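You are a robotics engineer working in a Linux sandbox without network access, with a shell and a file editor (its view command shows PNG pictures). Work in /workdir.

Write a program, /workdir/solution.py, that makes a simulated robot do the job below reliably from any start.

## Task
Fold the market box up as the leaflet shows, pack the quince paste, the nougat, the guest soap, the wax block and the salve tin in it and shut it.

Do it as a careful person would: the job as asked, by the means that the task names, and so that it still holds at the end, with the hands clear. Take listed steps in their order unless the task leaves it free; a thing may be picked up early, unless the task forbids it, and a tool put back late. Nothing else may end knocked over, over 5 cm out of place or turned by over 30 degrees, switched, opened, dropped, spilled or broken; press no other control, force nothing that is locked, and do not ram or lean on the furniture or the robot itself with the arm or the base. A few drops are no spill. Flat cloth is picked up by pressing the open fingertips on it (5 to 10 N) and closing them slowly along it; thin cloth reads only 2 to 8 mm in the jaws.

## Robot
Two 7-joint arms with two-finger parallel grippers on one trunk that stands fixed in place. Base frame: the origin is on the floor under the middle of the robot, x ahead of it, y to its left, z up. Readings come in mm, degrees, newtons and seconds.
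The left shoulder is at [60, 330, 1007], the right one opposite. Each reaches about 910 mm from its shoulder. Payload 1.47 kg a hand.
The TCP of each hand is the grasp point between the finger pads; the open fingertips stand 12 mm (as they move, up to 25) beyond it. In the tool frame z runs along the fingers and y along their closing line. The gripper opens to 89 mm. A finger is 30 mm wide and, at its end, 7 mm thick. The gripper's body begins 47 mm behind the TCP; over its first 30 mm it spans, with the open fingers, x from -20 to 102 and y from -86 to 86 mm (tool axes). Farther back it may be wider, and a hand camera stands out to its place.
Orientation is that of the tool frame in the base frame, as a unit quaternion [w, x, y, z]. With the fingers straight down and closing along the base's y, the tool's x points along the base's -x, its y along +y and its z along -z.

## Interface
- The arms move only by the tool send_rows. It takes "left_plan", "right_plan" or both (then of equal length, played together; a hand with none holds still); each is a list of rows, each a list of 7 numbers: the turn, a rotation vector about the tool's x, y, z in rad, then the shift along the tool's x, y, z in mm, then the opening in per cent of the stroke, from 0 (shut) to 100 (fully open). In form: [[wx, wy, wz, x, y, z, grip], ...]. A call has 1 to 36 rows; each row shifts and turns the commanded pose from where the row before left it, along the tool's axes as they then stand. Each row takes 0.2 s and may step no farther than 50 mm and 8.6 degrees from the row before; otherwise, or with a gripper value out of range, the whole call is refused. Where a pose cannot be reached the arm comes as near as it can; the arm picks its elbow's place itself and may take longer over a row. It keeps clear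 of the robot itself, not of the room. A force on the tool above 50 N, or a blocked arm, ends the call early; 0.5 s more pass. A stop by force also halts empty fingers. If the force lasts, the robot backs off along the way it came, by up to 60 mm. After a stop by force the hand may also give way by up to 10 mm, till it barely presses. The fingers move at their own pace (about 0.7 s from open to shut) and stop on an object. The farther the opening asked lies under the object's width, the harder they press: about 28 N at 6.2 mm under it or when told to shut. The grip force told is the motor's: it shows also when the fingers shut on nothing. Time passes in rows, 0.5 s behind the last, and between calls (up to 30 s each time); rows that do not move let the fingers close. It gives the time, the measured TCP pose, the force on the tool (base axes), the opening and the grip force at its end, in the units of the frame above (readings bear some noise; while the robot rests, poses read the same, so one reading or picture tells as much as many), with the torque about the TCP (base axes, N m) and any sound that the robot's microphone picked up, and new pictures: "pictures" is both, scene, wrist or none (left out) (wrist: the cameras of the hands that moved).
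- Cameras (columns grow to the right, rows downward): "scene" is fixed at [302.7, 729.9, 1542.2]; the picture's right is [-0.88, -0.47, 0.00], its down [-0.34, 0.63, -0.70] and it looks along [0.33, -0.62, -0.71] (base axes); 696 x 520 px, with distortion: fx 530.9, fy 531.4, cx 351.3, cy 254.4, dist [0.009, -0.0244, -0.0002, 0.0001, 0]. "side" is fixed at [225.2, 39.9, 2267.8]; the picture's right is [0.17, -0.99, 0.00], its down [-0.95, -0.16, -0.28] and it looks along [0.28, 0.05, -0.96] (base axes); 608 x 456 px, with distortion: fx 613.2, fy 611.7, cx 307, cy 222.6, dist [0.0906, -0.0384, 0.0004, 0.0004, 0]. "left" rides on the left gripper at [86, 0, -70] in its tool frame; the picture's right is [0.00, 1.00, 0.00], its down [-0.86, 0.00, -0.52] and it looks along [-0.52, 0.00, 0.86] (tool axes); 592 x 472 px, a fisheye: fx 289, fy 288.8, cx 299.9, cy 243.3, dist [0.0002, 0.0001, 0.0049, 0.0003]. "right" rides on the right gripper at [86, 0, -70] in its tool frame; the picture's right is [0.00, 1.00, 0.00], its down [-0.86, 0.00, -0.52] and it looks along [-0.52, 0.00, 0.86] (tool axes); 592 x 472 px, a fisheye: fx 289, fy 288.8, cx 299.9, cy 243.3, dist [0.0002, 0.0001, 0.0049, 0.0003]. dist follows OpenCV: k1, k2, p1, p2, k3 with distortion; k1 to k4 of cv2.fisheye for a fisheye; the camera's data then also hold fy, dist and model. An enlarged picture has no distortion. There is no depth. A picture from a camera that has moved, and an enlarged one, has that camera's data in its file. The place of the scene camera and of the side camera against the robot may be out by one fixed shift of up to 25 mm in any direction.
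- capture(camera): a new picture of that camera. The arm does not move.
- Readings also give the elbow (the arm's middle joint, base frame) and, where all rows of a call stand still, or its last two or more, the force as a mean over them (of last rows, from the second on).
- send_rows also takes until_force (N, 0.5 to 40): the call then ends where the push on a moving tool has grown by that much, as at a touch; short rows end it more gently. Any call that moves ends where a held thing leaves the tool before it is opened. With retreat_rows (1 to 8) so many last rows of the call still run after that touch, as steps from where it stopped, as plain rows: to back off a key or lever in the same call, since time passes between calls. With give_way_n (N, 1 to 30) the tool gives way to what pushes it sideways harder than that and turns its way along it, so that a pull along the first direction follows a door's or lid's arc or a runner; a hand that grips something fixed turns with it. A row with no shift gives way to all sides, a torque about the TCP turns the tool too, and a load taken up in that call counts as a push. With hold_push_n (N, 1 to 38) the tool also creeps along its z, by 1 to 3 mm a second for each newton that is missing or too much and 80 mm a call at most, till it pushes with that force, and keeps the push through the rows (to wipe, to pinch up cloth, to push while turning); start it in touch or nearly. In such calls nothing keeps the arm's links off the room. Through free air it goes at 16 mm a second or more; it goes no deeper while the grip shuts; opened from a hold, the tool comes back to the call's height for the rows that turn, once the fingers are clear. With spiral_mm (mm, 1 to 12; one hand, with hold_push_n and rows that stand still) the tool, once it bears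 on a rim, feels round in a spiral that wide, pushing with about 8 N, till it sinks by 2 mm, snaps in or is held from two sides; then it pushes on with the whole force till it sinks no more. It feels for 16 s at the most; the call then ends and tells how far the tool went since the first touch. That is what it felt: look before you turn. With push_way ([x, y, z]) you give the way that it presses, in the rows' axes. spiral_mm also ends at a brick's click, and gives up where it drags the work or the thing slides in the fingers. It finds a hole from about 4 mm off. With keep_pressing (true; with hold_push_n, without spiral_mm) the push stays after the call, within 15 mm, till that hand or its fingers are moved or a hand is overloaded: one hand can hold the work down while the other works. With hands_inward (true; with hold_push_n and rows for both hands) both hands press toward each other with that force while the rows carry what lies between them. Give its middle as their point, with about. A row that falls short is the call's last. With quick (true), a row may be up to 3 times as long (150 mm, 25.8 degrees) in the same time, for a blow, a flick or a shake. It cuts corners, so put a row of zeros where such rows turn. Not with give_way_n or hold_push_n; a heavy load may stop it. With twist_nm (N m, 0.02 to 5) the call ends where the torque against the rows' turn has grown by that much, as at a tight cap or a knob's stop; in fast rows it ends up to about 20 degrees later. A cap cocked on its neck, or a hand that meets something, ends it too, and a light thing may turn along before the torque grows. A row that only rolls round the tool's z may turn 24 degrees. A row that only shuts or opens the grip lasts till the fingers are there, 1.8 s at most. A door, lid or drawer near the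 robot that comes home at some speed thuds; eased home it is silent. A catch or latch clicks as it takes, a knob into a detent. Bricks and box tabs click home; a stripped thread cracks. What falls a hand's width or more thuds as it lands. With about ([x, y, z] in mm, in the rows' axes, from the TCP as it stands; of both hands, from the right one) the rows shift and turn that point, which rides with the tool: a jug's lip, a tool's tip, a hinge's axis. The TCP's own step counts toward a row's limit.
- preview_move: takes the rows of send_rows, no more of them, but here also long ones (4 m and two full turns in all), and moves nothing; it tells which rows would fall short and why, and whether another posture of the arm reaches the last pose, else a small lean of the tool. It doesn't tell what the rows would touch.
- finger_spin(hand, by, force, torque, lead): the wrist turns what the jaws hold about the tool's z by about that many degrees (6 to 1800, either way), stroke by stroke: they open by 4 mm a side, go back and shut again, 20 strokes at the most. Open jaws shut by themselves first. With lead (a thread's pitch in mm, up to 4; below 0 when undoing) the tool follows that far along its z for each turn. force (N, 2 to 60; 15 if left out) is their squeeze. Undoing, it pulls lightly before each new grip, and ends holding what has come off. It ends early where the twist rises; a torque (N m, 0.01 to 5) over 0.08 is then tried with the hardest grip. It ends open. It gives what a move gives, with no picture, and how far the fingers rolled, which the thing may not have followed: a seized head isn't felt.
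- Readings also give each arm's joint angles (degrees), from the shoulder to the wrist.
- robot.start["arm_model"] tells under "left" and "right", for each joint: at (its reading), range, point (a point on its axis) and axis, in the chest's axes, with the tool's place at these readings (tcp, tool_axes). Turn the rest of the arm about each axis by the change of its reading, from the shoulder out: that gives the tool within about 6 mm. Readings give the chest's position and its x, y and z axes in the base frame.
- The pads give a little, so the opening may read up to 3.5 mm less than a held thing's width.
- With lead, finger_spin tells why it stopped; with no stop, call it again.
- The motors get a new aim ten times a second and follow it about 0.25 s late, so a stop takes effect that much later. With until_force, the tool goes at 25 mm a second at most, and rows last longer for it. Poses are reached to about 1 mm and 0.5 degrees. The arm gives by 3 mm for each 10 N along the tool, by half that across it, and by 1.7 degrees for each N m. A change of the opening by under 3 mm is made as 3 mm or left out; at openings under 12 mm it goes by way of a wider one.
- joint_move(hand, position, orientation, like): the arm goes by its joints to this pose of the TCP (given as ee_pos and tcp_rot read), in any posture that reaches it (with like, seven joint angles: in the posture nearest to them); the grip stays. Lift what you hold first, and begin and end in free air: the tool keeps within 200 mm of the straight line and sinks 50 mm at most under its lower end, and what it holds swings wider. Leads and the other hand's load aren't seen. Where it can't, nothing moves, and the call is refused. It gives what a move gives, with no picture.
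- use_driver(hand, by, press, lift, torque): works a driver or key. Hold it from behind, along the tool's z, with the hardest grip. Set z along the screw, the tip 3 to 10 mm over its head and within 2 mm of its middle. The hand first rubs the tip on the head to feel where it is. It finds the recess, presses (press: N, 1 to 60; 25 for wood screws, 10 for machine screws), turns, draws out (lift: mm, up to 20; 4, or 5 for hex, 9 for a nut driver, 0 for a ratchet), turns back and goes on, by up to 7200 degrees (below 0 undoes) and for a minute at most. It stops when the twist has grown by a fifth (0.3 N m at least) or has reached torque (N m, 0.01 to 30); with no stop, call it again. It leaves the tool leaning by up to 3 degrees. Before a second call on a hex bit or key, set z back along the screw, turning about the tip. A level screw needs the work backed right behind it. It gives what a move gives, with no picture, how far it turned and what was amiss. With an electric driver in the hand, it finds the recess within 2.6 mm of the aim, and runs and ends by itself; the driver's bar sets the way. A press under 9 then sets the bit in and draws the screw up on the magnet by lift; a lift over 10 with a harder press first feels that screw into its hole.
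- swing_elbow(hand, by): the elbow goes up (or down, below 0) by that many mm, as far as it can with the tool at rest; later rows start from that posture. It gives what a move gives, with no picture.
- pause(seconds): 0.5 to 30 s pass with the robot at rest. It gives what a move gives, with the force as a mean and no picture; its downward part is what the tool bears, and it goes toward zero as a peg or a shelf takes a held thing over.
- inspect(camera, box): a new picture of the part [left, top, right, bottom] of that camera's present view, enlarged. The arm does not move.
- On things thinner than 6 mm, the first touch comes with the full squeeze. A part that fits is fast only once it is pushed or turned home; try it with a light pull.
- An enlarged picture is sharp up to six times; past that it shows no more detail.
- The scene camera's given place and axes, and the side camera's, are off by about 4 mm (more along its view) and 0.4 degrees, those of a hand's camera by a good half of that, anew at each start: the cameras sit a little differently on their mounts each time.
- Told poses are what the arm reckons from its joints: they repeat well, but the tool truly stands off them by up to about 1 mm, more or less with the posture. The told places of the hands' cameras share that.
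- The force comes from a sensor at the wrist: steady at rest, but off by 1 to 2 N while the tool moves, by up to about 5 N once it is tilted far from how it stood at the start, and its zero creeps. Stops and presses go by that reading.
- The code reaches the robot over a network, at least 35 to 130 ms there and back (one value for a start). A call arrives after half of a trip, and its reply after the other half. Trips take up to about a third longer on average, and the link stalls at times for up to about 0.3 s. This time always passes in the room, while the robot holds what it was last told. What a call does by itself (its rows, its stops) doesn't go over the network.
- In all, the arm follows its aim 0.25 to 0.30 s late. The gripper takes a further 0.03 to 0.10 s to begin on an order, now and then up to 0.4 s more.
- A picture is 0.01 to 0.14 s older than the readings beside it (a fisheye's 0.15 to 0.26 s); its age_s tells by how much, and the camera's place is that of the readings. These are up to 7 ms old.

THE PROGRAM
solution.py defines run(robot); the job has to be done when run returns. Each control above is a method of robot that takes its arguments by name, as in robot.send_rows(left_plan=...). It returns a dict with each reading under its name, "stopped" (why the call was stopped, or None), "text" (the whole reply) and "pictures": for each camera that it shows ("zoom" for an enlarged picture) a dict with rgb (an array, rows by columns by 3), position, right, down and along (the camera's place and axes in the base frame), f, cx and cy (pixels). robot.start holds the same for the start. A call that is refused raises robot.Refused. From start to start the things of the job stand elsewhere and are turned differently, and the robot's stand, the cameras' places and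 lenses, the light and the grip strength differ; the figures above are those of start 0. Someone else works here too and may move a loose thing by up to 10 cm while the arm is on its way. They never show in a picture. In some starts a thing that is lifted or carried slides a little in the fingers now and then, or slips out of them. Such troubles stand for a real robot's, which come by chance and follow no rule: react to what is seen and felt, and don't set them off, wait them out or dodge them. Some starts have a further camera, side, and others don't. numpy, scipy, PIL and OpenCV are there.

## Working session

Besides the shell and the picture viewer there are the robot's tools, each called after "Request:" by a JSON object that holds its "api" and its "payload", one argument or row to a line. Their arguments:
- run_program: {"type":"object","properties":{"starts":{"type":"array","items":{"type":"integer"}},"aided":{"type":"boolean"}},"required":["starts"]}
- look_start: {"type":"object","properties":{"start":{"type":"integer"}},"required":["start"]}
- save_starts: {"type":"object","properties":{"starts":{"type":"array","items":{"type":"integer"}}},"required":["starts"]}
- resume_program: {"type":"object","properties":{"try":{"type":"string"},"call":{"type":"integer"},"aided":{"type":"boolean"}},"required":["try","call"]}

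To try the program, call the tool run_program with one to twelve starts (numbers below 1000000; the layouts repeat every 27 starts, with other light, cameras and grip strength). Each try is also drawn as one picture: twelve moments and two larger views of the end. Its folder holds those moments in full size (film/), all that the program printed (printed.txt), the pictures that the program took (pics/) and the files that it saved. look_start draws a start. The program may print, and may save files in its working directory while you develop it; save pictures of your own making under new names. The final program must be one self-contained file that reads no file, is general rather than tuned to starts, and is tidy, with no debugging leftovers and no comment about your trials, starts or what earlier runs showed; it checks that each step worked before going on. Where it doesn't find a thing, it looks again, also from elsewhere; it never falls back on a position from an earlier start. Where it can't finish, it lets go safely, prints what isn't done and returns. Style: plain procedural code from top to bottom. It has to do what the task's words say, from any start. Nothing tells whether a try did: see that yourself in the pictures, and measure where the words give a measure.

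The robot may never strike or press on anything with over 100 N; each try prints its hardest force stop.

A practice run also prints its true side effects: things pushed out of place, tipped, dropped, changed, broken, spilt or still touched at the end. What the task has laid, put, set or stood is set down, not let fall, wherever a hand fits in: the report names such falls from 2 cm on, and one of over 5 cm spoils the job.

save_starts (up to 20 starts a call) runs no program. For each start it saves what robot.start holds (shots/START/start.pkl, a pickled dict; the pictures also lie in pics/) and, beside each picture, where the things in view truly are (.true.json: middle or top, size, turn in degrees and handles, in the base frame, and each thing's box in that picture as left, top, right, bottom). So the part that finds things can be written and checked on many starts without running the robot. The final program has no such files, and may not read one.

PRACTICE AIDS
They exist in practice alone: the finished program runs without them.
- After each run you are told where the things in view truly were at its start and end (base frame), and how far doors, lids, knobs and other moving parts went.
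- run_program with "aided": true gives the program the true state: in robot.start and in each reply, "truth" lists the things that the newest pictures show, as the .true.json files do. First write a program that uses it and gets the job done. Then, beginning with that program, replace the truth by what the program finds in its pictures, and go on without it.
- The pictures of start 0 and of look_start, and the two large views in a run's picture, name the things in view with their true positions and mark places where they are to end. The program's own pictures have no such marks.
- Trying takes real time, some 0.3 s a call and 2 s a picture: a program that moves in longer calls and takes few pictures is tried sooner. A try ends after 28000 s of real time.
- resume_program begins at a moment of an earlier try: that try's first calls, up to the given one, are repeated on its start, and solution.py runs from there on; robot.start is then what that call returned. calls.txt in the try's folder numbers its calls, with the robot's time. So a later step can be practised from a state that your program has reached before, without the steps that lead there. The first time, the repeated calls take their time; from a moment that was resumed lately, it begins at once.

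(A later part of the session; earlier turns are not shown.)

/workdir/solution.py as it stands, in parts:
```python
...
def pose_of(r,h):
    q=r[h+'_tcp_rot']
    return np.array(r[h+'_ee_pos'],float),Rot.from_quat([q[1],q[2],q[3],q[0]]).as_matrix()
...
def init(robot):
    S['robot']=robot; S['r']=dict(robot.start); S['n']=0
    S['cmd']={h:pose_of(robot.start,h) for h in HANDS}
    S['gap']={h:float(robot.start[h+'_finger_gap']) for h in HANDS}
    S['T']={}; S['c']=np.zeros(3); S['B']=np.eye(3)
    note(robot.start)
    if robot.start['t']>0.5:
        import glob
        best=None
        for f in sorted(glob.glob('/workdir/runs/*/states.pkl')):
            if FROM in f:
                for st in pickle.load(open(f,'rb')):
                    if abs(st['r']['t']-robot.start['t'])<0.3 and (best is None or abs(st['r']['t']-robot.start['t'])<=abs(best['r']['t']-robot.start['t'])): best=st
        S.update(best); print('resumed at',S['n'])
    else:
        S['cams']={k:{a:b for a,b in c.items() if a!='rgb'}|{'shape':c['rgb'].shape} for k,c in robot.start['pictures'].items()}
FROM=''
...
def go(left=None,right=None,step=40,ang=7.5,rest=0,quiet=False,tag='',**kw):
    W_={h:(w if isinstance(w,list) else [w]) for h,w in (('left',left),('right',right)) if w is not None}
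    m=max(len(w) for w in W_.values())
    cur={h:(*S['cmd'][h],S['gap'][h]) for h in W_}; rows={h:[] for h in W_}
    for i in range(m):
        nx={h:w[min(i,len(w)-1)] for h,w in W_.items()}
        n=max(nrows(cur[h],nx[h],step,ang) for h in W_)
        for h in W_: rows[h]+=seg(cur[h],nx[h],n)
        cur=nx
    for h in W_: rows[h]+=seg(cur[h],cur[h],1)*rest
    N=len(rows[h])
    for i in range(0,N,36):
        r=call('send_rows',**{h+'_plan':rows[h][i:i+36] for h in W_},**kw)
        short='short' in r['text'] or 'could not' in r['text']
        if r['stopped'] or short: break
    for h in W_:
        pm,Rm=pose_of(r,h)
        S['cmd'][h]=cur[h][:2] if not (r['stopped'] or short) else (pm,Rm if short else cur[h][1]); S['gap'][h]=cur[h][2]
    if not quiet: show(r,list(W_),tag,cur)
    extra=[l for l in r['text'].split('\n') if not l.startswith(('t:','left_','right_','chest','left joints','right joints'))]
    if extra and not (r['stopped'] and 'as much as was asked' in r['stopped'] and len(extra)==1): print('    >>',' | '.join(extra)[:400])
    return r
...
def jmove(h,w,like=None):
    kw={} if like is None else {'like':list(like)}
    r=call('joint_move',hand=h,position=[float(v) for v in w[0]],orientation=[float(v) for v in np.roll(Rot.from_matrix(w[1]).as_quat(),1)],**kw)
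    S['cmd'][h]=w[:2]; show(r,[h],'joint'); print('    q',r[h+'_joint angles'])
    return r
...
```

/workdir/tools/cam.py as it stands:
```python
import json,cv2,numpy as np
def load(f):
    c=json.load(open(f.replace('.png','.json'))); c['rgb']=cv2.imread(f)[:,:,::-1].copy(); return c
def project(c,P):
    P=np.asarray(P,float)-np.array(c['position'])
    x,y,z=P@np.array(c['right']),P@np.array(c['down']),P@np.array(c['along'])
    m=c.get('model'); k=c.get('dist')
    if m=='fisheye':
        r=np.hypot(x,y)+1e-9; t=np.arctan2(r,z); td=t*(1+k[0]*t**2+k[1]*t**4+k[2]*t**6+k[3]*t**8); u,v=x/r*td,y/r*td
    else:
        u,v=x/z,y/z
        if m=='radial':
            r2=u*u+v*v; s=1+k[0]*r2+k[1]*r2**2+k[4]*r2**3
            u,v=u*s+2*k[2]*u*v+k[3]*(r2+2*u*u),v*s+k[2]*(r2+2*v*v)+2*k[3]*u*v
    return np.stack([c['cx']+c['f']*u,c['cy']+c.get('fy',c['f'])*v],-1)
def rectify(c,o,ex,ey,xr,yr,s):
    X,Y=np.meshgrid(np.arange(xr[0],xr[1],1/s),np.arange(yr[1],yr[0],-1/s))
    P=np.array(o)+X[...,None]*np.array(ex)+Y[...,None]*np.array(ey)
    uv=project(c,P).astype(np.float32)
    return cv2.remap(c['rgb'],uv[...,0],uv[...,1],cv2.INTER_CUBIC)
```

Request:
{"api": "resume_program", "payload": {
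  "try": "014_start0",
  "call": 38,
  "aided": true
}}

```text
start 0: the program ran to its end; ended at 107 s after 15 calls; force stops 0; side effects: market box is still touched; picture: runs/015_start0/film.png
truly, at the start (base frame, mm): market box middle [598.0, 13.0, 741.0], turned -31.0 degrees; quince paste middle [572.0, -224.0, 750.0], turned 167.0 degrees; market box inside top [599.0, 14.0, 742.0], turned -31.0 degrees; nougat middle [752.0, -178.0, 750.0], turned -158.0 degrees; guest soap middle [674.0, -334.0, 750.0], turned 112.0 degrees; wax block middle [673.0, 368.0, 750.0], turned 31.0 degrees; salve tin middle [662.0, 502.0, 750.0], turned 63.0 degrees; market box left side middle [503.0, 71.0, 741.0], turned to -0.0 degrees (shut 90.0, open 0.0); market box left back ear middle [553.0, 152.0, 741.0], turned to 0.0 degrees (shut 90.0, open 0.0); market box left front ear middle [452.0, -12.0, 741.0], turned to -0.0 degrees (shut 90.0, open 0.0); market box left lid wing middle [611.0, 229.0, 741.0], turned to 0.0 degrees (shut 90.0, open 0.0); market box back wall middle [648.0, 95.0, 741.0], turned to -0.0 degrees (shut 90.0, open 0.0); market box front wall middle [548.0, -69.0, 741.0], turned to -0.0 degrees (shut 90.0, open 0.0); market box lid middle [696.0, 173.0, 741.0], turned to 0.0 degrees (shut 90.0, open 0.0); market box wall top middle [533.0, -93.0, 741.0], turned to -0.0 degrees (shut 90.0, open 0.0); market box inner wall middle [519.0, -117.0, 741.0], turned to -0.0 degrees (shut 90.0, open 0.0)
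truly, at the end (base frame, mm): market box middle [498.0, -27.0, 741.0], turned -53.0 degrees; quince paste middle [572.0, -224.0, 750.0], turned 167.0 degrees; market box inside top [500.0, -26.0, 742.0], turned -53.0 degrees; nougat middle [752.0, -178.0, 750.0], turned -158.0 degrees; guest soap middle [674.0, -334.0, 750.0], turned 112.0 degrees; wax block middle [673.0, 368.0, 750.0], turned 31.0 degrees; salve tin middle [662.0, 502.0, 750.0], turned 63.0 degrees; market box left side middle [446.0, 43.0, 767.0], turned to 87.1 degrees (shut 90.0, open 0.0); market box left front ear middle [362.0, 1.0, 765.0], turned to -36.2 degrees (shut 90.0, open 0.0); market box back wall middle [575.0, 31.0, 741.0], turned to 0.1 degrees (shut 90.0, open 0.0); market box right side middle [566.0, -116.0, 741.0], turned to 0.3 degrees (shut 90.0, open 0.0); market box right back ear middle [642.0, -58.0, 741.0], turned to 0.2 degrees (shut 90.0, open 0.0); market box front wall middle [422.0, -85.0, 741.0], turned to 0.0 degrees (shut 90.0, open 0.0); market box left back ear middle [507.0, 110.0, 765.0], turned to -36.3 degrees (shut 90.0, open 0.0); market box right front ear middle [488.0, -174.0, 741.0], turned to 0.1 degrees (shut 90.0, open 0.0); market box wall top middle [399.0, -102.0, 741.0], turned to 0.0 degrees (shut 90.0, open 0.0)
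truly, parts that move: market box left side turns from 90 (shut) to 0 (open) degrees: -0 at the start, -0 to 158.5 on the way, 87.1 at the end; market box left back ear turns from 90 (shut) to 0 (open) degrees: 0 at the start, -62 to 0.1 on the way, -36.3 at the end; market box left front ear turns from 90 (shut) to 0 (open) degrees: -0 at the start, -62 to -0 on the way, -36.2 at the end; market box left lid wing turns from 90 (shut) to 0 (open) degrees: 0 at the start, 0 to 0 on the way, 0 at the end; market box back wall turns from 90 (shut) to 0 (open) degrees: -0 at the start, -0 to 0.1 on the way, 0.1 at the end; market box front wall turns from 90 (shut) to 0 (open) degrees: -0 at the start, -0 to 0.1 on the way, 0 at the end; market box lid turns from 90 (shut) to 0 (open) degrees: 0 at the start, 0 to 0 on the way, 0 at the end; market box wall top turns from 90 (shut) to 0 (open) degrees: -0 at the start, -0 to -0 on the way, 0 at the end
resumed at 38
#39  L tip [-166.0,-52.8,43.0] F [0.2,-1.5,-0.7] g0.0 err [-2.0,0.6,-0.5] 
#40  L tip [-142.4,-29.3,21.4] F [0.3,-1.5,-0.7] g0.0 
#41  L tip [-117.1,-29.9,14.2] F [0.2,-1.5,-0.7] g0.0 
#42 to 135 L tip [-71.4,-29.8,24.5] F [-2.4,-1.7,1.1] g0.0 err [-2.6,0.2,0.5] 
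    box [496.0, -25.0, 741.0] -53.0 tilt 0 {'ls': 130}
    box [496.0, -25.0, 741.0] -53.0 tilt 0 {'ls': 70}
#46 to 155 L tip [-65.0,-29.6,18.9] F [-7.1,-0.9,7.5] g0.0 err [-3.3,0.3,3.4] 
    box [496.0, -25.0, 741.0] -53.0 tilt 0 {'ls': 144, 'lbe': -17, 'lfe': -17}
    box [496.0, -25.0, 741.0] -53.0 tilt 0 {'ls': 78, 'lbe': -4, 'lfe': -4}
#50 to 175 L tip [-58.3,-29.4,12.1] F [-13.3,-2.5,15.5] g0.0 err [-5.7,0.6,7.1] 
    box [498.0, -27.0, 741.0] -53.0 tilt 0 {'ls': 158, 'lbe': -62, 'lfe': -62}
    box [498.0, -27.0, 741.0] -53.0 tilt 0 {'ls': 87, 'lbe': -36, 'lfe': -36}
90.93482851982117
```

```bash
cd /workdir; cat > dev/lib2.py <<'EOF'
import numpy as np, cv2, time, pickle
from scipy.spatial.transform import Rotation as Rot

S={}
HANDS=('left','right')
def unit(v):
    v=np.asarray(v,float); return v/np.linalg.norm(v)
def rot(ax,a):
    return Rot.from_rotvec(unit(ax)*np.radians(a)).as_matrix()
def rx(a): return rot([1,0,0],a)
def ry(a): return rot([0,1,0],a)
def rz(a): return rot([0,0,1],a)
def sind(a): return np.sin(np.radians(a))
def cosd(a): return np.cos(np.radians(a))
def vec(*a): return np.array(a,float)
def pose(h):
    r=S['r']; q=r[h+'_tcp_rot']
    return np.array(r[h+'_ee_pos'],float),Rot.from_quat([q[1],q[2],q[3],q[0]]).as_matrix()
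def frame(z,x):
    z=unit(z); x=np.asarray(x,float); x=unit(x-z*(x@z))
    return np.column_stack([x,np.cross(z,x),z])
def down(a):
    return frame([0,0,-1],[cosd(a),sind(a),0])
def lean(toward,a):
    return rot([-sind(toward),cosd(toward),0],a)
def tipz(gap):
    return float(np.interp(gap,[0,11,22,33,44,55,66.7,78,88.8],[24.9,25.6,25.8,25.3,24.2,22.4,20,16.7,12.5]))
FROM=''
STATES=[]
def init(robot):
    S['robot']=robot; S['r']=dict(robot.start); S['n']=0
    S['gap']={h:88.8 for h in HANDS}
    S['T']={}; S['c']=np.zeros(3); S['B']=np.eye(3)
    note(robot.start)
    if robot.start['t']>0.5:
        import glob
        best=None; t=robot.start['t']
        for f in sorted(glob.glob('/workdir/runs/*/states.pkl')):
            if any(k in f for k in FROM.split()):
                for st in pickle.load(open(f,'rb')):
                    if best is None or abs(st['r']['t']-t)<=abs(best['r']['t']-t): best=st
        S.update(best); print('resumed at',S['n'],round(best['r']['t']-t,2)); note(robot.start)
    else:
        S['cams']={k:{a:b for a,b in c.items() if a!='rgb'}|{'shape':c['rgb'].shape} for k,c in robot.start['pictures'].items()}
    S['t0']=time.time()
def save():
    import copy
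    st={k:v for k,v in S.items() if k!='robot'}; st['r']={k:v for k,v in S['r'].items() if k not in ('pictures','text','truth')}
    STATES.append(copy.deepcopy(st)); pickle.dump(STATES,open('states.pkl','wb'))
def done():
    save(); print('wall %.0f sim %.0f'%(time.time()-S['t0'],S['r']['t']))
def note(r):
    S['r'].update(r)
    for t in r.get('truth') or []:
        S['T'][t['name'].replace('market box ','')]=dict(t,t=r.get('t',S['r']['t']))
    return r
def call(name,**kw):
    if S['n']: save()
    if name not in ('preview_move',): S['n']+=1
    return note(getattr(S['robot'],name)(**kw))
def boxtruth():
    b=S['T']['market box']; S['c']=np.array([b['centre'][0],b['centre'][1],740.]); S['B']=rz(b['yaw'])
def W(p): return S['c']+S['B']@np.asarray(p,float)
def L(p): return S['B'].T@(np.asarray(p,float)-S['c'])
def tip(p,R,gap=0):
    Rw=S['B']@R
    return (W(p)-Rw[:,2]*tipz(gap),Rw,gap)
def world(p,R,gap=0):
    return (np.asarray(p,float)-R[:,2]*tipz(gap),R,gap)
def touch(P,n,R,gap=0):
    d=-R.T@np.asarray(n,float)
    s=np.array([11.5*np.tanh(8*d[0]),(gap/2+6.5)*np.tanh(8*d[1]),-4.])+4*vec(d[0],0,d[2])/max(np.hypot(d[0],d[2]),.3)
    return tip(np.asarray(P,float)-R@s,R,gap)
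def low(R,gap=0):
    return 11.5*abs(R[2,0])+4*(np.hypot(R[2,0],R[2,2])-abs(R[2,2]))+(gap/2+6.5)*abs(R[2,1])
def nrows(a,b,step,ang):
    w=Rot.from_matrix(a[1].T@b[1]).magnitude()
    return int(max(1,np.ceil(np.linalg.norm(b[0]-a[0])/step-1e-6),np.ceil(np.degrees(w)/ang-1e-6)))
def seg(a,b,n):
    w=Rot.from_matrix(a[1].T@b[1]).as_rotvec(); R=a[1]; rows=[]
    for i in range(n):
        rows.append([float(v) for v in (*(w/n),*(R.T@(b[0]-a[0])/n),np.clip(b[2]/0.888,0,100))]); R=R@Rot.from_rotvec(w/n).as_matrix()
    return rows
def go(left=None,right=None,step=45,ang=8.4,rest=0,quiet=False,tag='',**kw):
    P={h:(w if isinstance(w,list) else [w]) for h,w in (('left',left),('right',right)) if w is not None}
    cur={h:(*pose(h),S['gap'][h]) for h in P}; rows={h:[] for h in P}
    for i in range(max(len(w) for w in P.values())):
        nx={h:w[min(i,len(w)-1)] for h,w in P.items()}
        n=max(nrows(cur[h],nx[h],step,ang) for h in P)
        for h in P: rows[h]+=seg(cur[h],nx[h],n)
        cur=nx
    for h in P: rows[h]+=seg(cur[h],cur[h],1)*rest
    N=len(rows[h])
    for i in range(0,N,36):
        r=call('send_rows',**{h+'_plan':rows[h][i:i+36] for h in P},**kw)
        if r['stopped'] or 'out of reach' in r['text']: break
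    for h in P: S['gap'][h]=cur[h][2]
    if not quiet: show(r,list(P),tag,cur)
    extra=[l for l in r['text'].split('\n') if not l.startswith(('t:','left_','right_','chest','left joints','right joints'))]
    if extra and not (r['stopped'] and 'as much as was asked' in r['stopped'] and len(extra)==1): print('    >>',' | '.join(extra)[:300])
    return r
def show(r,hs,tag='',cur=None):
    s='#%d %.0fs %s'%(S['n'],r['t'],tag)
    for h in hs:
        pm,Rm=pose(h); g=r[h+'_finger_gap']
        s+=' %s %s F%s g%.1f'%(h[0].upper(),np.round(L(pm+Rm[:,2]*tipz(g)),1).tolist(),np.round(S['B'].T@r[h+'_force'],1).tolist(),g)
        if cur is not None and np.linalg.norm(pm-cur[h][0])>2 and not r['stopped']: s+=' err%s'%np.round(S['B'].T@(pm-cur[h][0]),1).tolist()
    print(s.replace(', ',','),'STOP' if r['stopped'] else '')
def here(h,d=(0,0,0),gap=None):
    p,R=pose(h)
    return (p+S['B']@np.asarray(d,float),R,S['gap'][h] if gap is None else gap)
def project(c,P):
    P=np.asarray(P,float)-np.array(c['position'])
    x,y,z=P@np.array(c['right']),P@np.array(c['down']),P@np.array(c['along'])
    m=c.get('model'); k=c.get('dist')
    if m=='fisheye':
        r=np.hypot(x,y)+1e-9; t=np.arctan2(r,z); td=t*(1+k[0]*t**2+k[1]*t**4+k[2]*t**6+k[3]*t**8); u,v=x/r*td,y/r*td
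    else:
        u,v=x/z,y/z
        if m=='radial':
            r2=u*u+v*v; s=1+k[0]*r2+k[1]*r2**2+k[4]*r2**3
            u,v=u*s+2*k[2]*u*v+k[3]*(r2+2*u*u),v*s+k[2]*(r2+2*v*v)+2*k[3]*u*v
    return np.stack([c['cx']+c['f']*u,c['cy']+c.get('fy',c['f'])*v],-1)
def angles():
    t=S['r']['t']; T=S['T']; b=T['market box']
    print('    box',b['centre'],b['yaw'],'tilt',b['tilt'],' '.join('%s=%.0f'%(''.join(w[0] for w in n.split()),v['now']) for n,v in T.items() if 'now' in v and v['t']>=t-0.3 and abs(v['now'])>0.5))
def zoom(cam,P,rad):
    c=S['cams'][cam]
    u=project(c,P); w=rad*c['f']/((np.asarray(P)-c['position'])@c['along'])
    H,W=c['shape'][:2]
    r=call('inspect',camera=cam,box=[int(max(0,u[0]-w)),int(max(0,u[1]-.75*w)),int(min(W,u[0]+w)),int(min(H,u[1]+.75*w))])
    if r.get('truth'): angles()
    return r
def cap(cam):
    r=call('capture',camera=cam)
    if r.get('truth'): angles()
    return r
def split(h,p,R):
    z=R[:,2]; ax=np.cross([0,0,-1],z); s=np.linalg.norm(ax)
    w=ax/s*np.arctan2(s,-z[2]) if s>1e-9 else np.zeros(3)
    x=Rot.from_rotvec(-w).apply(R[:,0]); yaw=np.degrees(np.arctan2(x[1],x[0]))
    wr=p-247*z; sh=np.array([60,330 if h=='left' else -330])
    out=np.degrees(np.arctan2(wr[1]-sh[1],wr[0]-sh[0]))
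    return w,out+(yaw-out+180)%360-180
def swing(h,w,a=None,step=45,ang=7.5):
    a=(*pose(h),S['gap'][h]) if a is None else a
    t0,y0=split(h,a[0],a[1]); t1,y1=split(h,w[0],w[1])
    n=int(max(1,np.ceil(np.linalg.norm(w[0]-a[0])/step),np.ceil(np.hypot(abs(y1-y0),np.degrees(np.linalg.norm(t1-t0)))/ang)))
    return [(a[0]+(w[0]-a[0])*s,Rot.from_rotvec(t0+(t1-t0)*s).as_matrix()@down(y0+(y1-y0)*s),w[2]) for s in np.arange(1,n+1)/n]
def fly(left=None,right=None,fast=2.,**kw):
    P={}
    for h,ws in (('left',left),('right',right)):
        if ws is None: continue
        P[h]=[]
        for w in (ws if isinstance(ws,list) else [ws]):
            P[h]+=swing(h,w,P[h][-1] if P[h] else None,45*fast,7.5*fast)
    if fast>1: kw['quick']=True
    return go(**P,step=49*fast,ang=8.5*fast,**kw)
def downward(h): return [float(v) for v in pose(h)[1].T@[0,0,-1]]
def hold(h,p,R,f,gap=0):
    z=low(R,gap)+1.8
    go(**{h:tip([p[0],p[1],z+3],R,gap)},quiet=True)
    return go(**{h:here(h)},rest=2,hold_push_n=f,keep_pressing=True,push_way=downward(h),tag='hold')
EOF
cat > dev/e4.py <<'EOF'
def drag(edge,yc,f=10,step=25,ang=6):
    boxtruth(); b=S['T']['market box']; c0=S['c'].copy(); a0=b['yaw']
    turn=(-90-a0+180)%360-180
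    P=vec(0,70,1.8); p0=W(P); p1=vec(edge+12,yc,740)+rz(-90)@P
    h='left' if p0[1]>0 else 'right'
    out=np.degrees(np.arctan2(p0[1]-(330 if h=='left' else -330),p0[0]-60))
    def at(s,dz=0): return world(p0+(p1-p0)*s+[0,0,dz],down(out+turn*(s-.5)),88.8)
    fly(**{h:at(0,60)})
    go(**{h:at(0,3)})
    go(**{h:here(h)},rest=3,hold_push_n=f)
    dz=pose(h)[0][2]-at(0)[0][2]
    go(**{h:at(1,dz)},step=step,ang=ang,hold_push_n=f)
    go(**{h:at(1,70)})
    cap('scene'); boxtruth()
def run(robot):
    init(robot)
    drag(400,30)
    done()
EOF
cat dev/lib2.py dev/e4.py > solution.py
```

```text
(no output)
```

Request:
{"api": "run_program", "payload": {
  "starts": [0,1,7],
  "aided": true
}}

```text
start 0: the program ran to its end; ended at 9 s after 6 calls; force stops 0; side effects: none; picture: runs/016_start0/film.png
truly, at the start (base frame, mm): market box middle [598.0, 13.0, 741.0], turned -31.0 degrees; quince paste middle [572.0, -224.0, 750.0], turned 167.0 degrees; market box inside top [599.0, 14.0, 742.0], turned -31.0 degrees; nougat middle [752.0, -178.0, 750.0], turned -158.0 degrees; guest soap middle [674.0, -334.0, 750.0], turned 112.0 degrees; wax block middle [673.0, 368.0, 750.0], turned 31.0 degrees; salve tin middle [662.0, 502.0, 750.0], turned 63.0 degrees; market box left side middle [503.0, 71.0, 741.0], turned to -0.0 degrees (shut 90.0, open 0.0); market box left back ear middle [553.0, 152.0, 741.0], turned to 0.0 degrees (shut 90.0, open 0.0); market box left front ear middle [452.0, -12.0, 741.0], turned to -0.0 degrees (shut 90.0, open 0.0); market box left lid wing middle [611.0, 229.0, 741.0], turned to 0.0 degrees (shut 90.0, open 0.0); market box back wall middle [648.0, 95.0, 741.0], turned to -0.0 degrees (shut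 90.0, open 0.0); market box front wall middle [548.0, -69.0, 741.0], turned to -0.0 degrees (shut 90.0, open 0.0); market box lid middle [696.0, 173.0, 741.0], turned to 0.0 degrees (shut 90.0, open 0.0); market box wall top middle [533.0, -93.0, 741.0], turned to -0.0 degrees (shut 90.0, open 0.0); market box inner wall middle [519.0, -117.0, 741.0], turned to -0.0 degrees (shut 90.0, open 0.0)
truly, at the end (base frame, mm): market box middle [488.0, -12.0, 741.0], turned -50.0 degrees; quince paste middle [572.0, -224.0, 750.0], turned 167.0 degrees; market box inside top [489.0, -11.0, 742.0], turned -50.0 degrees; nougat middle [752.0, -178.0, 750.0], turned -158.0 degrees; guest soap middle [674.0, -334.0, 750.0], turned 112.0 degrees; wax block middle [673.0, 368.0, 750.0], turned 31.0 degrees; salve tin middle [662.0, 502.0, 750.0], turned 63.0 degrees; market box left side middle [417.0, 74.0, 741.0], turned to 0.5 degrees (shut 90.0, open 0.0); market box back wall middle [562.0, 50.0, 741.0], turned to 0.0 degrees (shut 90.0, open 0.0); market box left back ear middle [490.0, 135.0, 742.0], turned to 0.5 degrees (shut 90.0, open 0.0); market box front wall middle [414.0, -73.0, 741.0], turned to 0.0 degrees (shut 90.0, open 0.0); market box left front ear middle [342.0, 12.0, 742.0], turned to 0.1 degrees (shut 90.0, open 0.0); market box wall top middle [393.0, -91.0, 741.0], turned to 0.0 degrees (shut 90.0, open 0.0); market box right side middle [559.0, -98.0, 741.0], turned to 0.5 degrees (shut 90.0, open 0.0); market box right back ear middle [633.0, -36.0, 742.0], turned to 0.4 degrees (shut 90.0, open 0.0); market box inner wall middle [371.0, -109.0, 741.0], turned to 0.0 degrees (shut 90.0, open 0.0)
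truly, parts that move: market box left side turns from 90 (shut) to 0 (open) degrees: -0 at the start, -0 to 0.5 on the way, 0.5 at the end; market box left back ear turns from 90 (shut) to 0 (open) degrees: 0 at the start, 0 to 0.5 on the way, 0.5 at the end; market box left front ear turns from 90 (shut) to 0 (open) degrees: -0 at the start, -0 to 0.1 on the way, 0.1 at the end; market box left lid wing turns from 90 (shut) to 0 (open) degrees: 0 at the start, 0 to 0 on the way, 0 at the end; market box back wall turns from 90 (shut) to 0 (open) degrees: -0 at the start, -0 to 0.1 on the way, 0 at the end; market box front wall turns from 90 (shut) to 0 (open) degrees: -0 at the start, -0 to 0.1 on the way, 0 at the end; market box lid turns from 90 (shut) to 0 (open) degrees: 0 at the start, -0.1 to 0 on the way, -0.1 at the end; market box wall top turns from 90 (shut) to 0 (open) degrees: -0 at the start, -0 to -0 on the way, 0 at the end
#1 3s  L [0.4,69.7,62.6] F[0.5,-0.2,0.6] g88.8 
#2 4s  L [0.4,70.9,4.6] F[0.3,0.2,0.5] g88.8 
#3 6s  L [1.2,70.7,1.4] F[-2.7,-0.3,9.5] g89.2 err[0.7,-0.3,-3.2] 
#4 8s  L [-104.7,-42.1,1.0] F[0.8,3.5,11.7] g89.9 err[3.4,3.0,-0.4] 
#5 9s  L [-113.5,-47.7,63.6] F[0.0,0.1,-0.3] g88.8 err[-5.2,-2.3,-8.2] 
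    box [488.0, -12.0, 741.0] -50.0 tilt 0 
wall 26 sim 9

start 1: the program ran to its end; ended at 5 s after 6 calls; force stops 0; side effects: none; picture: runs/016_start1/film.png
truly, at the start (base frame, mm): market box middle [585.0, 69.0, 741.0], turned -15.0 degrees; quince paste middle [573.0, -157.0, 750.0], turned -180.0 degrees; market box inside top [586.0, 70.0, 742.0], turned -15.0 degrees; nougat middle [709.0, -175.0, 750.0], turned -174.0 degrees; guest soap middle [467.0, -119.0, 750.0], turned -143.0 degrees; wax block middle [617.0, 461.0, 750.0], turned 120.0 degrees; salve tin middle [523.0, 412.0, 750.0], turned -89.0 degrees; market box inner wall middle [546.0, -78.0, 741.0], turned to -0.0 degrees (shut 90.0, open 0.0); market box left front ear middle [452.0, 4.0, 741.0], turned to -0.0 degrees (shut 90.0, open 0.0); market box wall top middle [553.0, -51.0, 741.0], turned to -0.0 degrees (shut 90.0, open 0.0); market box front wall middle [560.0, -24.0, 741.0], turned to -0.0 degrees (shut 90.0, open 0.0); market box left lid wing middle [537.0, 280.0, 741.0], turned to 0.0 degrees (shut 90.0, open 0.0); market box left back ear middle [502.0, 190.0, 741.0], turned to 0.0 degrees (shut 90.0, open 0.0); market box left side middle [477.0, 98.0, 741.0], turned to 0.0 degrees (shut 90.0, open 0.0); market box right front ear middle [668.0, -54.0, 741.0], turned to -0.0 degrees (shut 90.0, open 0.0); market box lid middle [634.0, 250.0, 741.0], turned to 0.0 degrees (shut 90.0, open 0.0)
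truly, at the end (base frame, mm): market box middle [585.0, 69.0, 741.0], turned -15.0 degrees; quince paste middle [573.0, -157.0, 750.0], turned -180.0 degrees; market box inside top [586.0, 70.0, 742.0], turned -15.0 degrees; nougat middle [709.0, -175.0, 750.0], turned -174.0 degrees; guest soap middle [467.0, -119.0, 750.0], turned -143.0 degrees; wax block middle [617.0, 461.0, 750.0], turned 120.0 degrees; salve tin middle [523.0, 412.0, 750.0], turned -89.0 degrees; market box left lid wing middle [537.0, 280.0, 741.0], turned to 0.0 degrees (shut 90.0, open 0.0); market box left back ear middle [502.0, 190.0, 741.0], turned to 0.0 degrees (shut 90.0, open 0.0); market box lid middle [634.0, 250.0, 741.0], turned to 0.0 degrees (shut 90.0, open 0.0); market box back wall middle [610.0, 162.0, 741.0], turned to -0.0 degrees (shut 90.0, open 0.0); market box lid flap middle [657.0, 334.0, 741.0], turned to 0.0 degrees (shut 90.0, open 0.0); market box left side middle [477.0, 98.0, 741.0], turned to 0.0 degrees (shut 90.0, open 0.0); market box inner wall middle [546.0, -78.0, 741.0], turned to -0.0 degrees (shut 90.0, open 0.0); market box left front ear middle [452.0, 4.0, 741.0], turned to -0.0 degrees (shut 90.0, open 0.0); market box wall top middle [553.0, -51.0, 741.0], turned to -0.0 degrees (shut 90.0, open 0.0)
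truly, parts that move: market box inner wall turns from 90 (shut) to 0 (open) degrees: -0 at the start, -0 to -0 on the way, -0 at the end; market box left front ear turns from 90 (shut) to 0 (open) degrees: -0 at the start, -0 to -0 on the way, -0 at the end; market box wall top turns from 90 (shut) to 0 (open) degrees: -0 at the start, -0 to -0 on the way, -0 at the end; market box front wall turns from 90 (shut) to 0 (open) degrees: -0 at the start, -0 to -0 on the way, -0 at the end; market box left lid wing turns from 90 (shut) to 0 (open) degrees: 0 at the start, 0 to 0 on the way, 0 at the end; market box left back ear turns from 90 (shut) to 0 (open) degrees: 0 at the start, 0 to 0 on the way, 0 at the end; market box left side turns from 90 (shut) to 0 (open) degrees: 0 at the start, 0 to 0 on the way, 0 at the end; market box right front ear turns from 90 (shut) to 0 (open) degrees: -0 at the start, -0 to -0 on the way, -0 at the end
#1 2s  L [-119.1,166.5,205.1] F[-0.2,-0.1,0.1] g88.7 err[-119.2,96.6,143.3] 
    >> left hand out of reach, approached as far as the arm can: row 4 (row 4: joint 7 at its end (1 is at the shoulder); short by 4.0 mm and 2.0 degrees)
#2 2s  L [-119.1,166.8,204.0] F[0.1,-0.1,-0.5] g88.7 err[-119.1,96.8,199.2] 
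    >> left hand out of reach, approached as far as the arm can: row 1 (row 1: joint 7 at its end (1 is at the shoulder); short by 19.0 mm and 8.0 degrees)
#3 4s  L [-120.1,168.2,195.0] F[0.5,0.0,-0.4] g88.7 err[-0.9,1.4,-9.0] 
    >> left hand out of reach, approached as far as the arm can: row 2 (row 2: joint 7 at its end (1 is at the shoulder); short by 0.0 mm and 0.0 degrees)
#4 4s  L [-120.1,168.1,195.2] F[0.3,0.1,-0.6] g88.7 err[-30.6,232.5,0.2] 
    >> left hand out of reach, approached as far as the arm can: row 1 (row 1: joint 7 at its end (1 is at the shoulder); short by 8.0 mm and 6.0 degrees)
#5 5s  L [-120.1,168.1,195.3] F[0.5,-0.2,-0.5] g88.7 err[-30.6,232.5,123.5] 
    >> left hand out of reach, approached as far as the arm can: row 1 (row 1: joint 7 at its end (1 is at the shoulder); short by 12.0 mm and 8.0 degrees)
    box [585.0, 69.0, 741.0] -15.0 tilt 0 
wall 13 sim 5

start 7: the program ran to its end; ended at 11 s after 6 calls; force stops 0; side effects: none; picture: runs/016_start7/film.png
truly, at the start (base frame, mm): market box middle [547.0, -26.0, 741.0], turned 3.0 degrees; quince paste middle [521.0, -247.0, 750.0], turned 78.0 degrees; market box inside top [547.0, -24.0, 742.0], turned 3.0 degrees; nougat middle [488.0, -377.0, 750.0], turned 101.0 degrees; guest soap middle [788.0, -285.0, 750.0], turned 64.0 degrees; wax block middle [562.0, 324.0, 750.0], turned 92.0 degrees; salve tin middle [573.0, 409.0, 750.0], turned -58.0 degrees; market box lid flap middle [533.0, 249.0, 741.0], turned to 0.0 degrees (shut 90.0, open 0.0); market box left lid wing middle [436.0, 160.0, 741.0], turned to 0.0 degrees (shut 90.0, open 0.0); market box lid middle [538.0, 162.0, 741.0], turned to 0.0 degrees (shut 90.0, open 0.0); market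 box inner wall middle [554.0, -177.0, 741.0], turned to -0.0 degrees (shut 90.0, open 0.0); market box wall top middle [553.0, -150.0, 741.0], turned to -0.0 degrees (shut 90.0, open 0.0); market box right lid wing middle [639.0, 170.0, 741.0], turned to 0.0 degrees (shut 90.0, open 0.0); market box back wall middle [542.0, 70.0, 741.0], turned to -0.0 degrees (shut 90.0, open 0.0); market box front wall middle [551.0, -122.0, 741.0], turned to -0.0 degrees (shut 90.0, open 0.0); market box left back ear middle [431.0, 64.0, 741.0], turned to 0.0 degrees (shut 90.0, open 0.0)
truly, at the end (base frame, mm): market box middle [533.0, -39.0, 741.0], turned -5.0 degrees; quince paste middle [519.0, -250.0, 750.0], turned 83.0 degrees; market box inside top [533.0, -38.0, 743.0], turned -5.0 degrees; nougat middle [488.0, -377.0, 750.0], turned 101.0 degrees; guest soap middle [788.0, -285.0, 750.0], turned 64.0 degrees; wax block middle [562.0, 324.0, 750.0], turned 92.0 degrees; salve tin middle [573.0, 409.0, 750.0], turned -58.0 degrees; market box left back ear middle [430.0, 66.0, 741.0], turned to 0.1 degrees (shut 90.0, open 0.0); market box back wall middle [541.0, 56.0, 741.0], turned to 0.0 degrees (shut 90.0, open 0.0); market box left side middle [422.0, -29.0, 741.0], turned to 0.0 degrees (shut 90.0, open 0.0); market box left lid wing middle [449.0, 160.0, 741.0], turned to 0.1 degrees (shut 90.0, open 0.0); market box lid middle [549.0, 148.0, 741.0], turned to 0.0 degrees (shut 90.0, open 0.0); market box left front ear middle [413.0, -126.0, 741.0], turned to 0.0 degrees (shut 90.0, open 0.0); market box front wall middle [524.0, -135.0, 741.0], turned to -0.0 degrees (shut 90.0, open 0.0); market box right back ear middle [652.0, 46.0, 741.0], turned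 to 0.1 degrees (shut 90.0, open 0.0); market box right side middle [644.0, -49.0, 741.0], turned to 0.1 degrees (shut 90.0, open 0.0)
truly, parts that move: market box lid flap turns from 90 (shut) to 0 (open) degrees: 0 at the start, 0 to 0 on the way, 0 at the end; market box left lid wing turns from 90 (shut) to 0 (open) degrees: 0 at the start, 0 to 0.1 on the way, 0.1 at the end; market box lid turns from 90 (shut) to 0 (open) degrees: 0 at the start, 0 to 0.1 on the way, 0 at the end; market box inner wall turns from 90 (shut) to 0 (open) degrees: -0 at the start, -0 to -0 on the way, -0 at the end; market box wall top turns from 90 (shut) to 0 (open) degrees: -0 at the start, -0 to -0 on the way, -0 at the end; market box right lid wing turns from 90 (shut) to 0 (open) degrees: 0 at the start, 0 to 0 on the way, 0 at the end; market box back wall turns from 90 (shut) to 0 (open) degrees: -0 at the start, -0 to -0 on the way, 0 at the end; market box front wall turns from 90 (shut) to 0 (open) degrees: -0 at the start, -0 to -0 on the way, -0 at the end
#1 3s  L [-0.2,70.1,61.6] F[-0.2,0.2,-0.3] g88.7 
#2 4s  L [0.3,69.9,5.2] F[-0.1,0.2,0.5] g88.7 
#3 6s  L [1.1,69.2,1.9] F[-1.9,2.2,10.7] g89.1 err[0.8,-0.6,-3.3] 
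#4 10s  L [-58.3,59.5,0.2] F[3.7,1.7,10.5] g90.8 err[3.5,0.2,-1.7] 
#5 11s  L [-65.4,59.4,63.5] F[0.1,0.2,-0.1] g88.7 STOP
    >> stopped in row 2 (left hand): the held thing left the tool; the commanded pose is now the measured one
    box [533.0, -39.0, 741.0] -5.0 tilt 0 
wall 33 sim 11
```

```bash
cd /workdir; ls -la --time-style=full-iso runs | tail -4
```

```text
drwxr-xr-x  4 agent agent 4096 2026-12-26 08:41:49.638542385 +0000 015_start0
drwxr-xr-x  4 agent agent 4096 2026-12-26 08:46:33.250554347 +0000 016_start0
drwxr-xr-x  4 agent agent 4096 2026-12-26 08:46:25.618554025 +0000 016_start1
drwxr-xr-x  4 agent agent 4096 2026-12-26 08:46:45.434554861 +0000 016_start7
```

```bash
cd /workdir; cat > /tmp/r.py <<'EOF'
import sys; sys.path.insert(0,'tools')
from cam import *
import glob
for f in sorted(glob.glob('runs/00[3-9]_start0/pics/*.json')):
    if 'true' in f: continue
    c=json.load(open(f))
    if ('left' in f or 'right' in f or 'zoom' in f) and not '000_' in f and c['along'][2]<-0.8: print(f,np.round(c['position']),np.round(c['along'],2),round(c['f']))
EOF
python /tmp/r.py | head -30
```

```text
runs/003_start0/pics/001_zoom.json [ 225.   40. 2268.] [ 0.28  0.05 -0.96] 1702
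runs/003_start0/pics/003_zoom.json [ 225.   40. 2268.] [ 0.28  0.05 -0.96] 3518
runs/003_start0/pics/004_zoom.json [ 225.   40. 2268.] [ 0.28  0.05 -0.96] 3500
runs/003_start0/pics/005_zoom.json [ 225.   40. 2268.] [ 0.28  0.05 -0.96] 3490
runs/003_start0/pics/006_zoom.json [ 225.   40. 2268.] [ 0.28  0.05 -0.96] 3486
runs/003_start0/pics/007_zoom.json [ 352.  151. 1103.] [ 0.52 -0.   -0.86] 437
runs/004_start0/pics/006_left.json [ 566.  144. 1084.] [ 0.18  0.   -0.98] 289
runs/004_start0/pics/007_zoom.json [ 566.  144. 1084.] [ 0.18  0.   -0.98] 578
runs/004_start0/pics/009_left.json [ 515.   59. 1075.] [ 0.18  0.   -0.98] 289
runs/004_start0/pics/010_zoom.json [ 515.   59. 1075.] [ 0.18  0.   -0.98] 578
runs/004_start0/pics/012_left.json [ 440.  -70. 1061.] [ 0.18  0.   -0.98] 289
runs/004_start0/pics/013_zoom.json [ 440.  -70. 1061.] [ 0.18  0.   -0.98] 578
runs/004_start0/pics/016_zoom.json [ 225.   40. 2268.] [ 0.28  0.05 -0.96] 1506
runs/005_start0/pics/005_zoom.json [ 225.   40. 2268.] [ 0.28  0.05 -0.96] 2651
runs/005_start0/pics/007_zoom.json [ 225.   40. 2268.] [ 0.28  0.05 -0.96] 2651
runs/005_start0/pics/010_zoom.json [ 225.   40. 2268.] [ 0.28  0.05 -0.96] 2651
runs/005_start0/pics/012_zoom.json [ 225.   40. 2268.] [ 0.28  0.05 -0.96] 2651
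runs/005_start0/pics/013_zoom.json [ 225.   40. 2268.] [ 0.28  0.05 -0.96] 1322
runs/009_start0/pics/035_left.json [557. 160. 860.] [-0.22 -0.47 -0.85] 289
```

```bash
cd /workdir; cat > /tmp/r.py <<'EOF'
import sys; sys.path.insert(0,'tools')
from cam import *
a=np.radians(-31); ex=np.array([np.cos(a),np.sin(a),0]); ey=np.array([-np.sin(a),np.cos(a),0])
out=[]
for f,xr,yr in (('007_zoom',(-150,150),(90,310)),('013_zoom',(-150,150),(-195,25))):
    c=load('runs/004_start0/pics/%s.png'%f); s=3.2
    im=rectify(c,[598,13,742],ex,ey,xr,yr,s)[:,:,::-1].copy()
    im=np.clip(im*1.3,0,255).astype(np.uint8)
    for x in range(-140,141,20):
        for y in range(-180,301,20):
            u,v=int((x-xr[0])*s),int((yr[1]-y)*s)
            cv2.circle(im,(u,v),1,(0,0,255),-1)
            if x==0: cv2.putText(im,str(y),(u+3,v),0,.4,(255,0,0))
    out.append(im)
cv2.imwrite('view/a.png',np.hstack(out))
EOF
python /tmp/r.py
```

```text
(no output)
```

View /workdir/view/a.png

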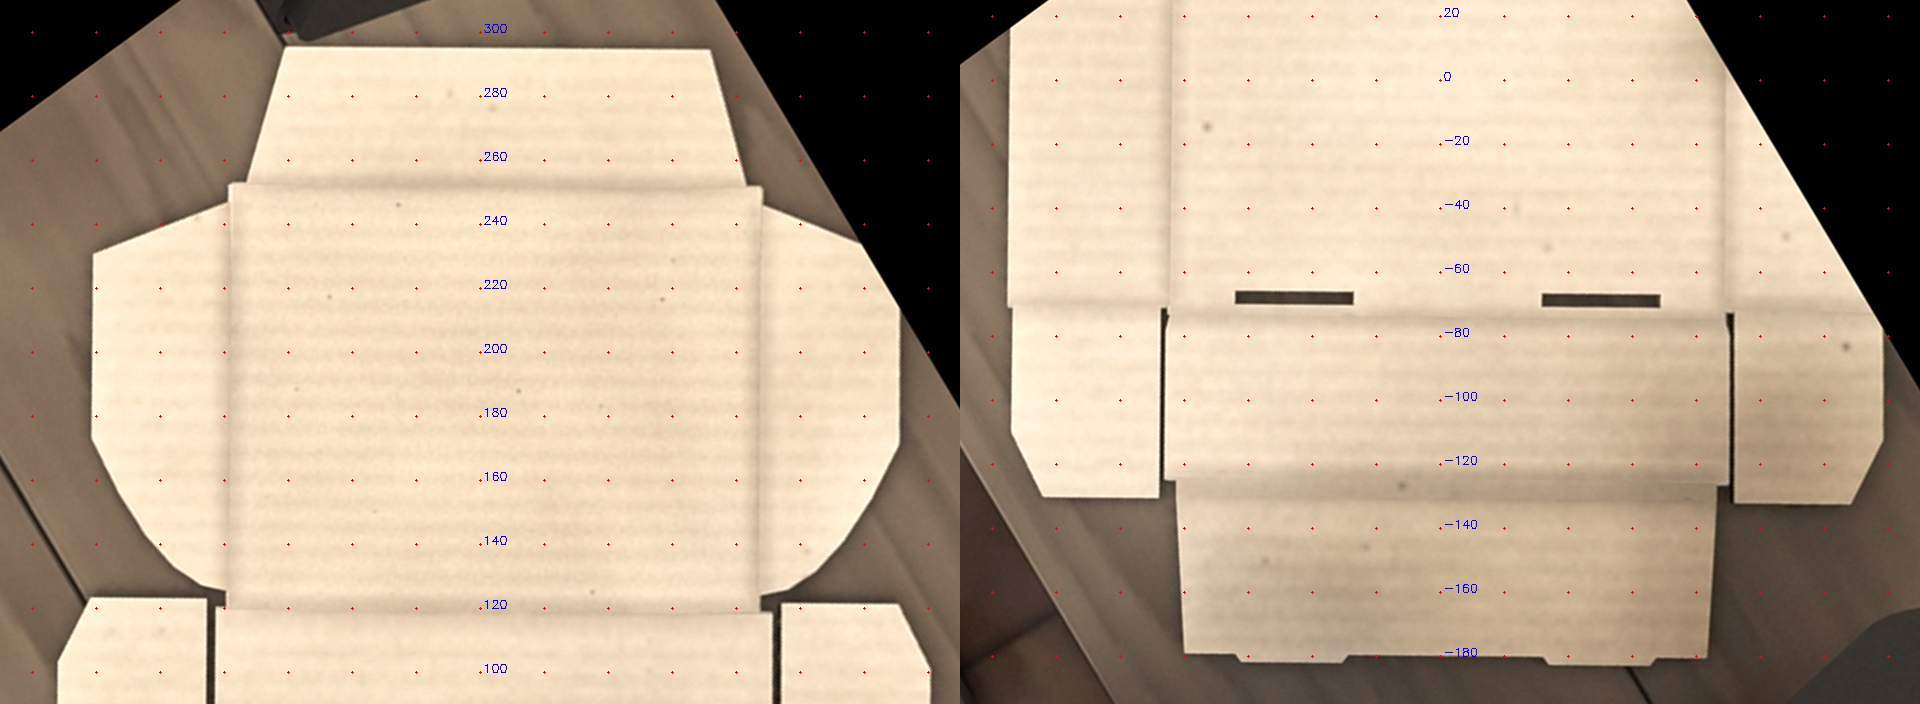

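```bash
cd /workdir; cat > /tmp/r.py <<'EOF'
import pickle,numpy as np
from scipy.spatial.transform import Rotation as Rot
s=pickle.load(open('shots/1/start.pkl','rb'))
print(s['arm_model'])
for i in range(0,27,2):
    s=pickle.load(open('shots/%d/start.pkl'%i,'rb'))
    o=[]
    for h in ('left','right'):
        q=s[h+'_tcp_rot']; R=Rot.from_quat([q[1],q[2],q[3],q[0]]).as_matrix()
        o+=[np.round(s[h+'_ee_pos']).tolist(),round(np.degrees(np.arctan2(R[1,0],R[0,0]))),round(R[2,2],2),s[h+'_joint angles'][6]]
    print(i,o,s['chest position'])
s=pickle.load(open('shots/1/start.pkl','rb')); print(s['left_joint angles'],s['left_ee_pos'],s['left_elbow'])
EOF
python /tmp/r.py
```

```text
{'left': {'at': [70.92, -31.3, -56.9, 119.37, -26.26, 80.18, -156.96], 'range': [[-175.0, 175.0], [-116.0, 118.0], [-175.0, 175.0], [-3.0, 181.0], [-175.0, 175.0], [-95.0, 178.0], [-175.0, 175.0]], 'point': [[60.0, 330.0, 0.0], [60.0, 330.0, 0.0], [10.2, 473.9, 250.4], [59.8, 465.1, 265.2], [394.6, 359.5, 274.9], [394.6, 359.5, 274.9], [464.4, 329.8, 177.8]], 'axis': [[0.0, 0.0, -1.0], [0.9451, 0.3268, 0.0], [0.1698, -0.491, -0.8544], [0.2822, 0.8549, -0.4352], [-0.9061, 0.3866, 0.1718], [0.3925, 0.9197, 0.0008], [0.0008, -0.0012, 1.0]], 'slides': [False, False, False, False, False, False, False], 'tcp': [464.3, 330.0, 28.0], 'tool_axes': [[-1.0, 0.0012, 0.0008], [0.0012, 1.0, 0.0012], [-0.0008, 0.0012, -1.0]]}, 'right': {'at': [41.87, -7.8, -13.29, 119.94, -1.95, 67.66, -150.56], 'range': [[-175.0, 175.0], [-116.0, 118.0], [-175.0, 175.0], [-3.0, 181.0], [-175.0, 175.0], [-95.0, 178.0], [-175.0, 175.0]], 'point': [[60.0, -330.0, 0.0], [60.0, -330.0, 0.0], [30.4, -356.6, 290.3], [76.1, -331.8, 297.2], [378.9, -163.9, 238.7], [378.9, -163.9, 238.7], [445.2, -126.5, 141.7]], 'axis': [[0.0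, 0.0, 1.0], [-0.6675, 0.7446, 0.0], [-0.1011, -0.0906, 0.9907], [-0.48, 0.8767, 0.0312], [0.8056, 0.4546, -0.38], [-0.4916, 0.8708, -0.0003], [0.0003, -0.0002, -1.0]], 'slides': [False, False, False, False, False, False, False], 'tcp': [445.2, -126.5, -8.1], 'tool_axes': [[-1.0, 0.0, -0.0003], [0.0, 1.0, -0.0002], [0.0003, -0.0002, -1.0]]}}
0 [[438.0, 152.0, 1033.0], -180, np.float64(-1.0), -152.2, [450.0, -670.0, 1022.0], 180, np.float64(-1.0), 137.5] [-0.2, 0.0, 1007.0]
2 [[469.0, 312.0, 1044.0], 180, np.float64(-1.0), -157.0, [439.0, -147.0, 1032.0], 180, np.float64(-1.0), -141.6] [-0.1, 0.1, 1006.9]
4 [[418.0, 198.0, 1019.0], 180, np.float64(-1.0), -154.9, [426.0, -180.0, 1024.0], 180, np.float64(-1.0), -139.3] [0.0, -0.1, 1007.1]
6 [[449.0, 232.0, 1063.0], 180, np.float64(-1.0), -151.6, [374.0, -579.0, 1080.0], 180, np.float64(-1.0), 139.3] [-0.2, 0.1, 1006.9]
8 [[393.0, 244.0, 1083.0], 180, np.float64(-1.0), -132.4, [638.0, -183.0, 972.0], 180, np.float64(-1.0), -151.5] [-0.1, 0.1, 1007.1]
10 [[440.0, 141.0, 1002.0], 180, np.float64(-1.0), -151.7, [470.0, -349.0, 1052.0], 180, np.float64(-1.0), 162.9] [0.1, 0.2, 1006.9]
12 [[428.0, 176.0, 1001.0], 180, np.float64(-1.0), -153.8, [445.0, -128.0, 1025.0], 180, np.float64(-1.0), -149.9] [-0.1, 0.1, 1007.0]
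14 [[354.0, 602.0, 1017.0], 180, np.float64(-1.0), 138.0, [352.0, -604.0, 1069.0], 180, np.float64(-1.0), 137.4] [0.1, -0.1, 1006.9]
16 [[579.0, 230.0, 978.0], 180, np.float64(-1.0), -163.1, [499.0, -231.0, 993.0], 180, np.float64(-1.0), -159.9] [0.2, -0.1, 1007.1]
18 [[451.0, 104.0, 1038.0], 180, np.float64(-1.0), -150.1, [419.0, -196.0, 1021.0], 180, np.float64(-1.0), -138.6] [0.0, 0.1, 1006.9]
20 [[476.0, 636.0, 986.0], 180, np.float64(-1.0), 137.7, [320.0, -635.0, 1071.0], 180, np.float64(-1.0), 131.2] [0.2, -0.2, 1007.0]
22 [[449.0, 113.0, 1052.0], 180, np.float64(-1.0), -150.6, [400.0, -234.0, 1082.0], 180, np.float64(-1.0), -139.1] [-0.1, 0.0, 1007.1]
24 [[449.0, 111.0, 995.0], 180, np.float64(-1.0), -150.8, [464.0, -291.0, 1024.0], 180, np.float64(-1.0), -156.4] [-0.0, -0.2, 1006.9]
26 [[443.0, 134.0, 997.0], 180, np.float64(-1.0), -151.2, [412.0, -213.0, 1081.0], 180, np.float64(-1.0), -139.4] [-0.0, 0.0, 1007.1]
[70.9, -31.3, -56.9, 119.4, -26.3, 80.2, -157.0] [464.5, 329.9, 1034.9] [59.9, 465.1, 1272.1]
```

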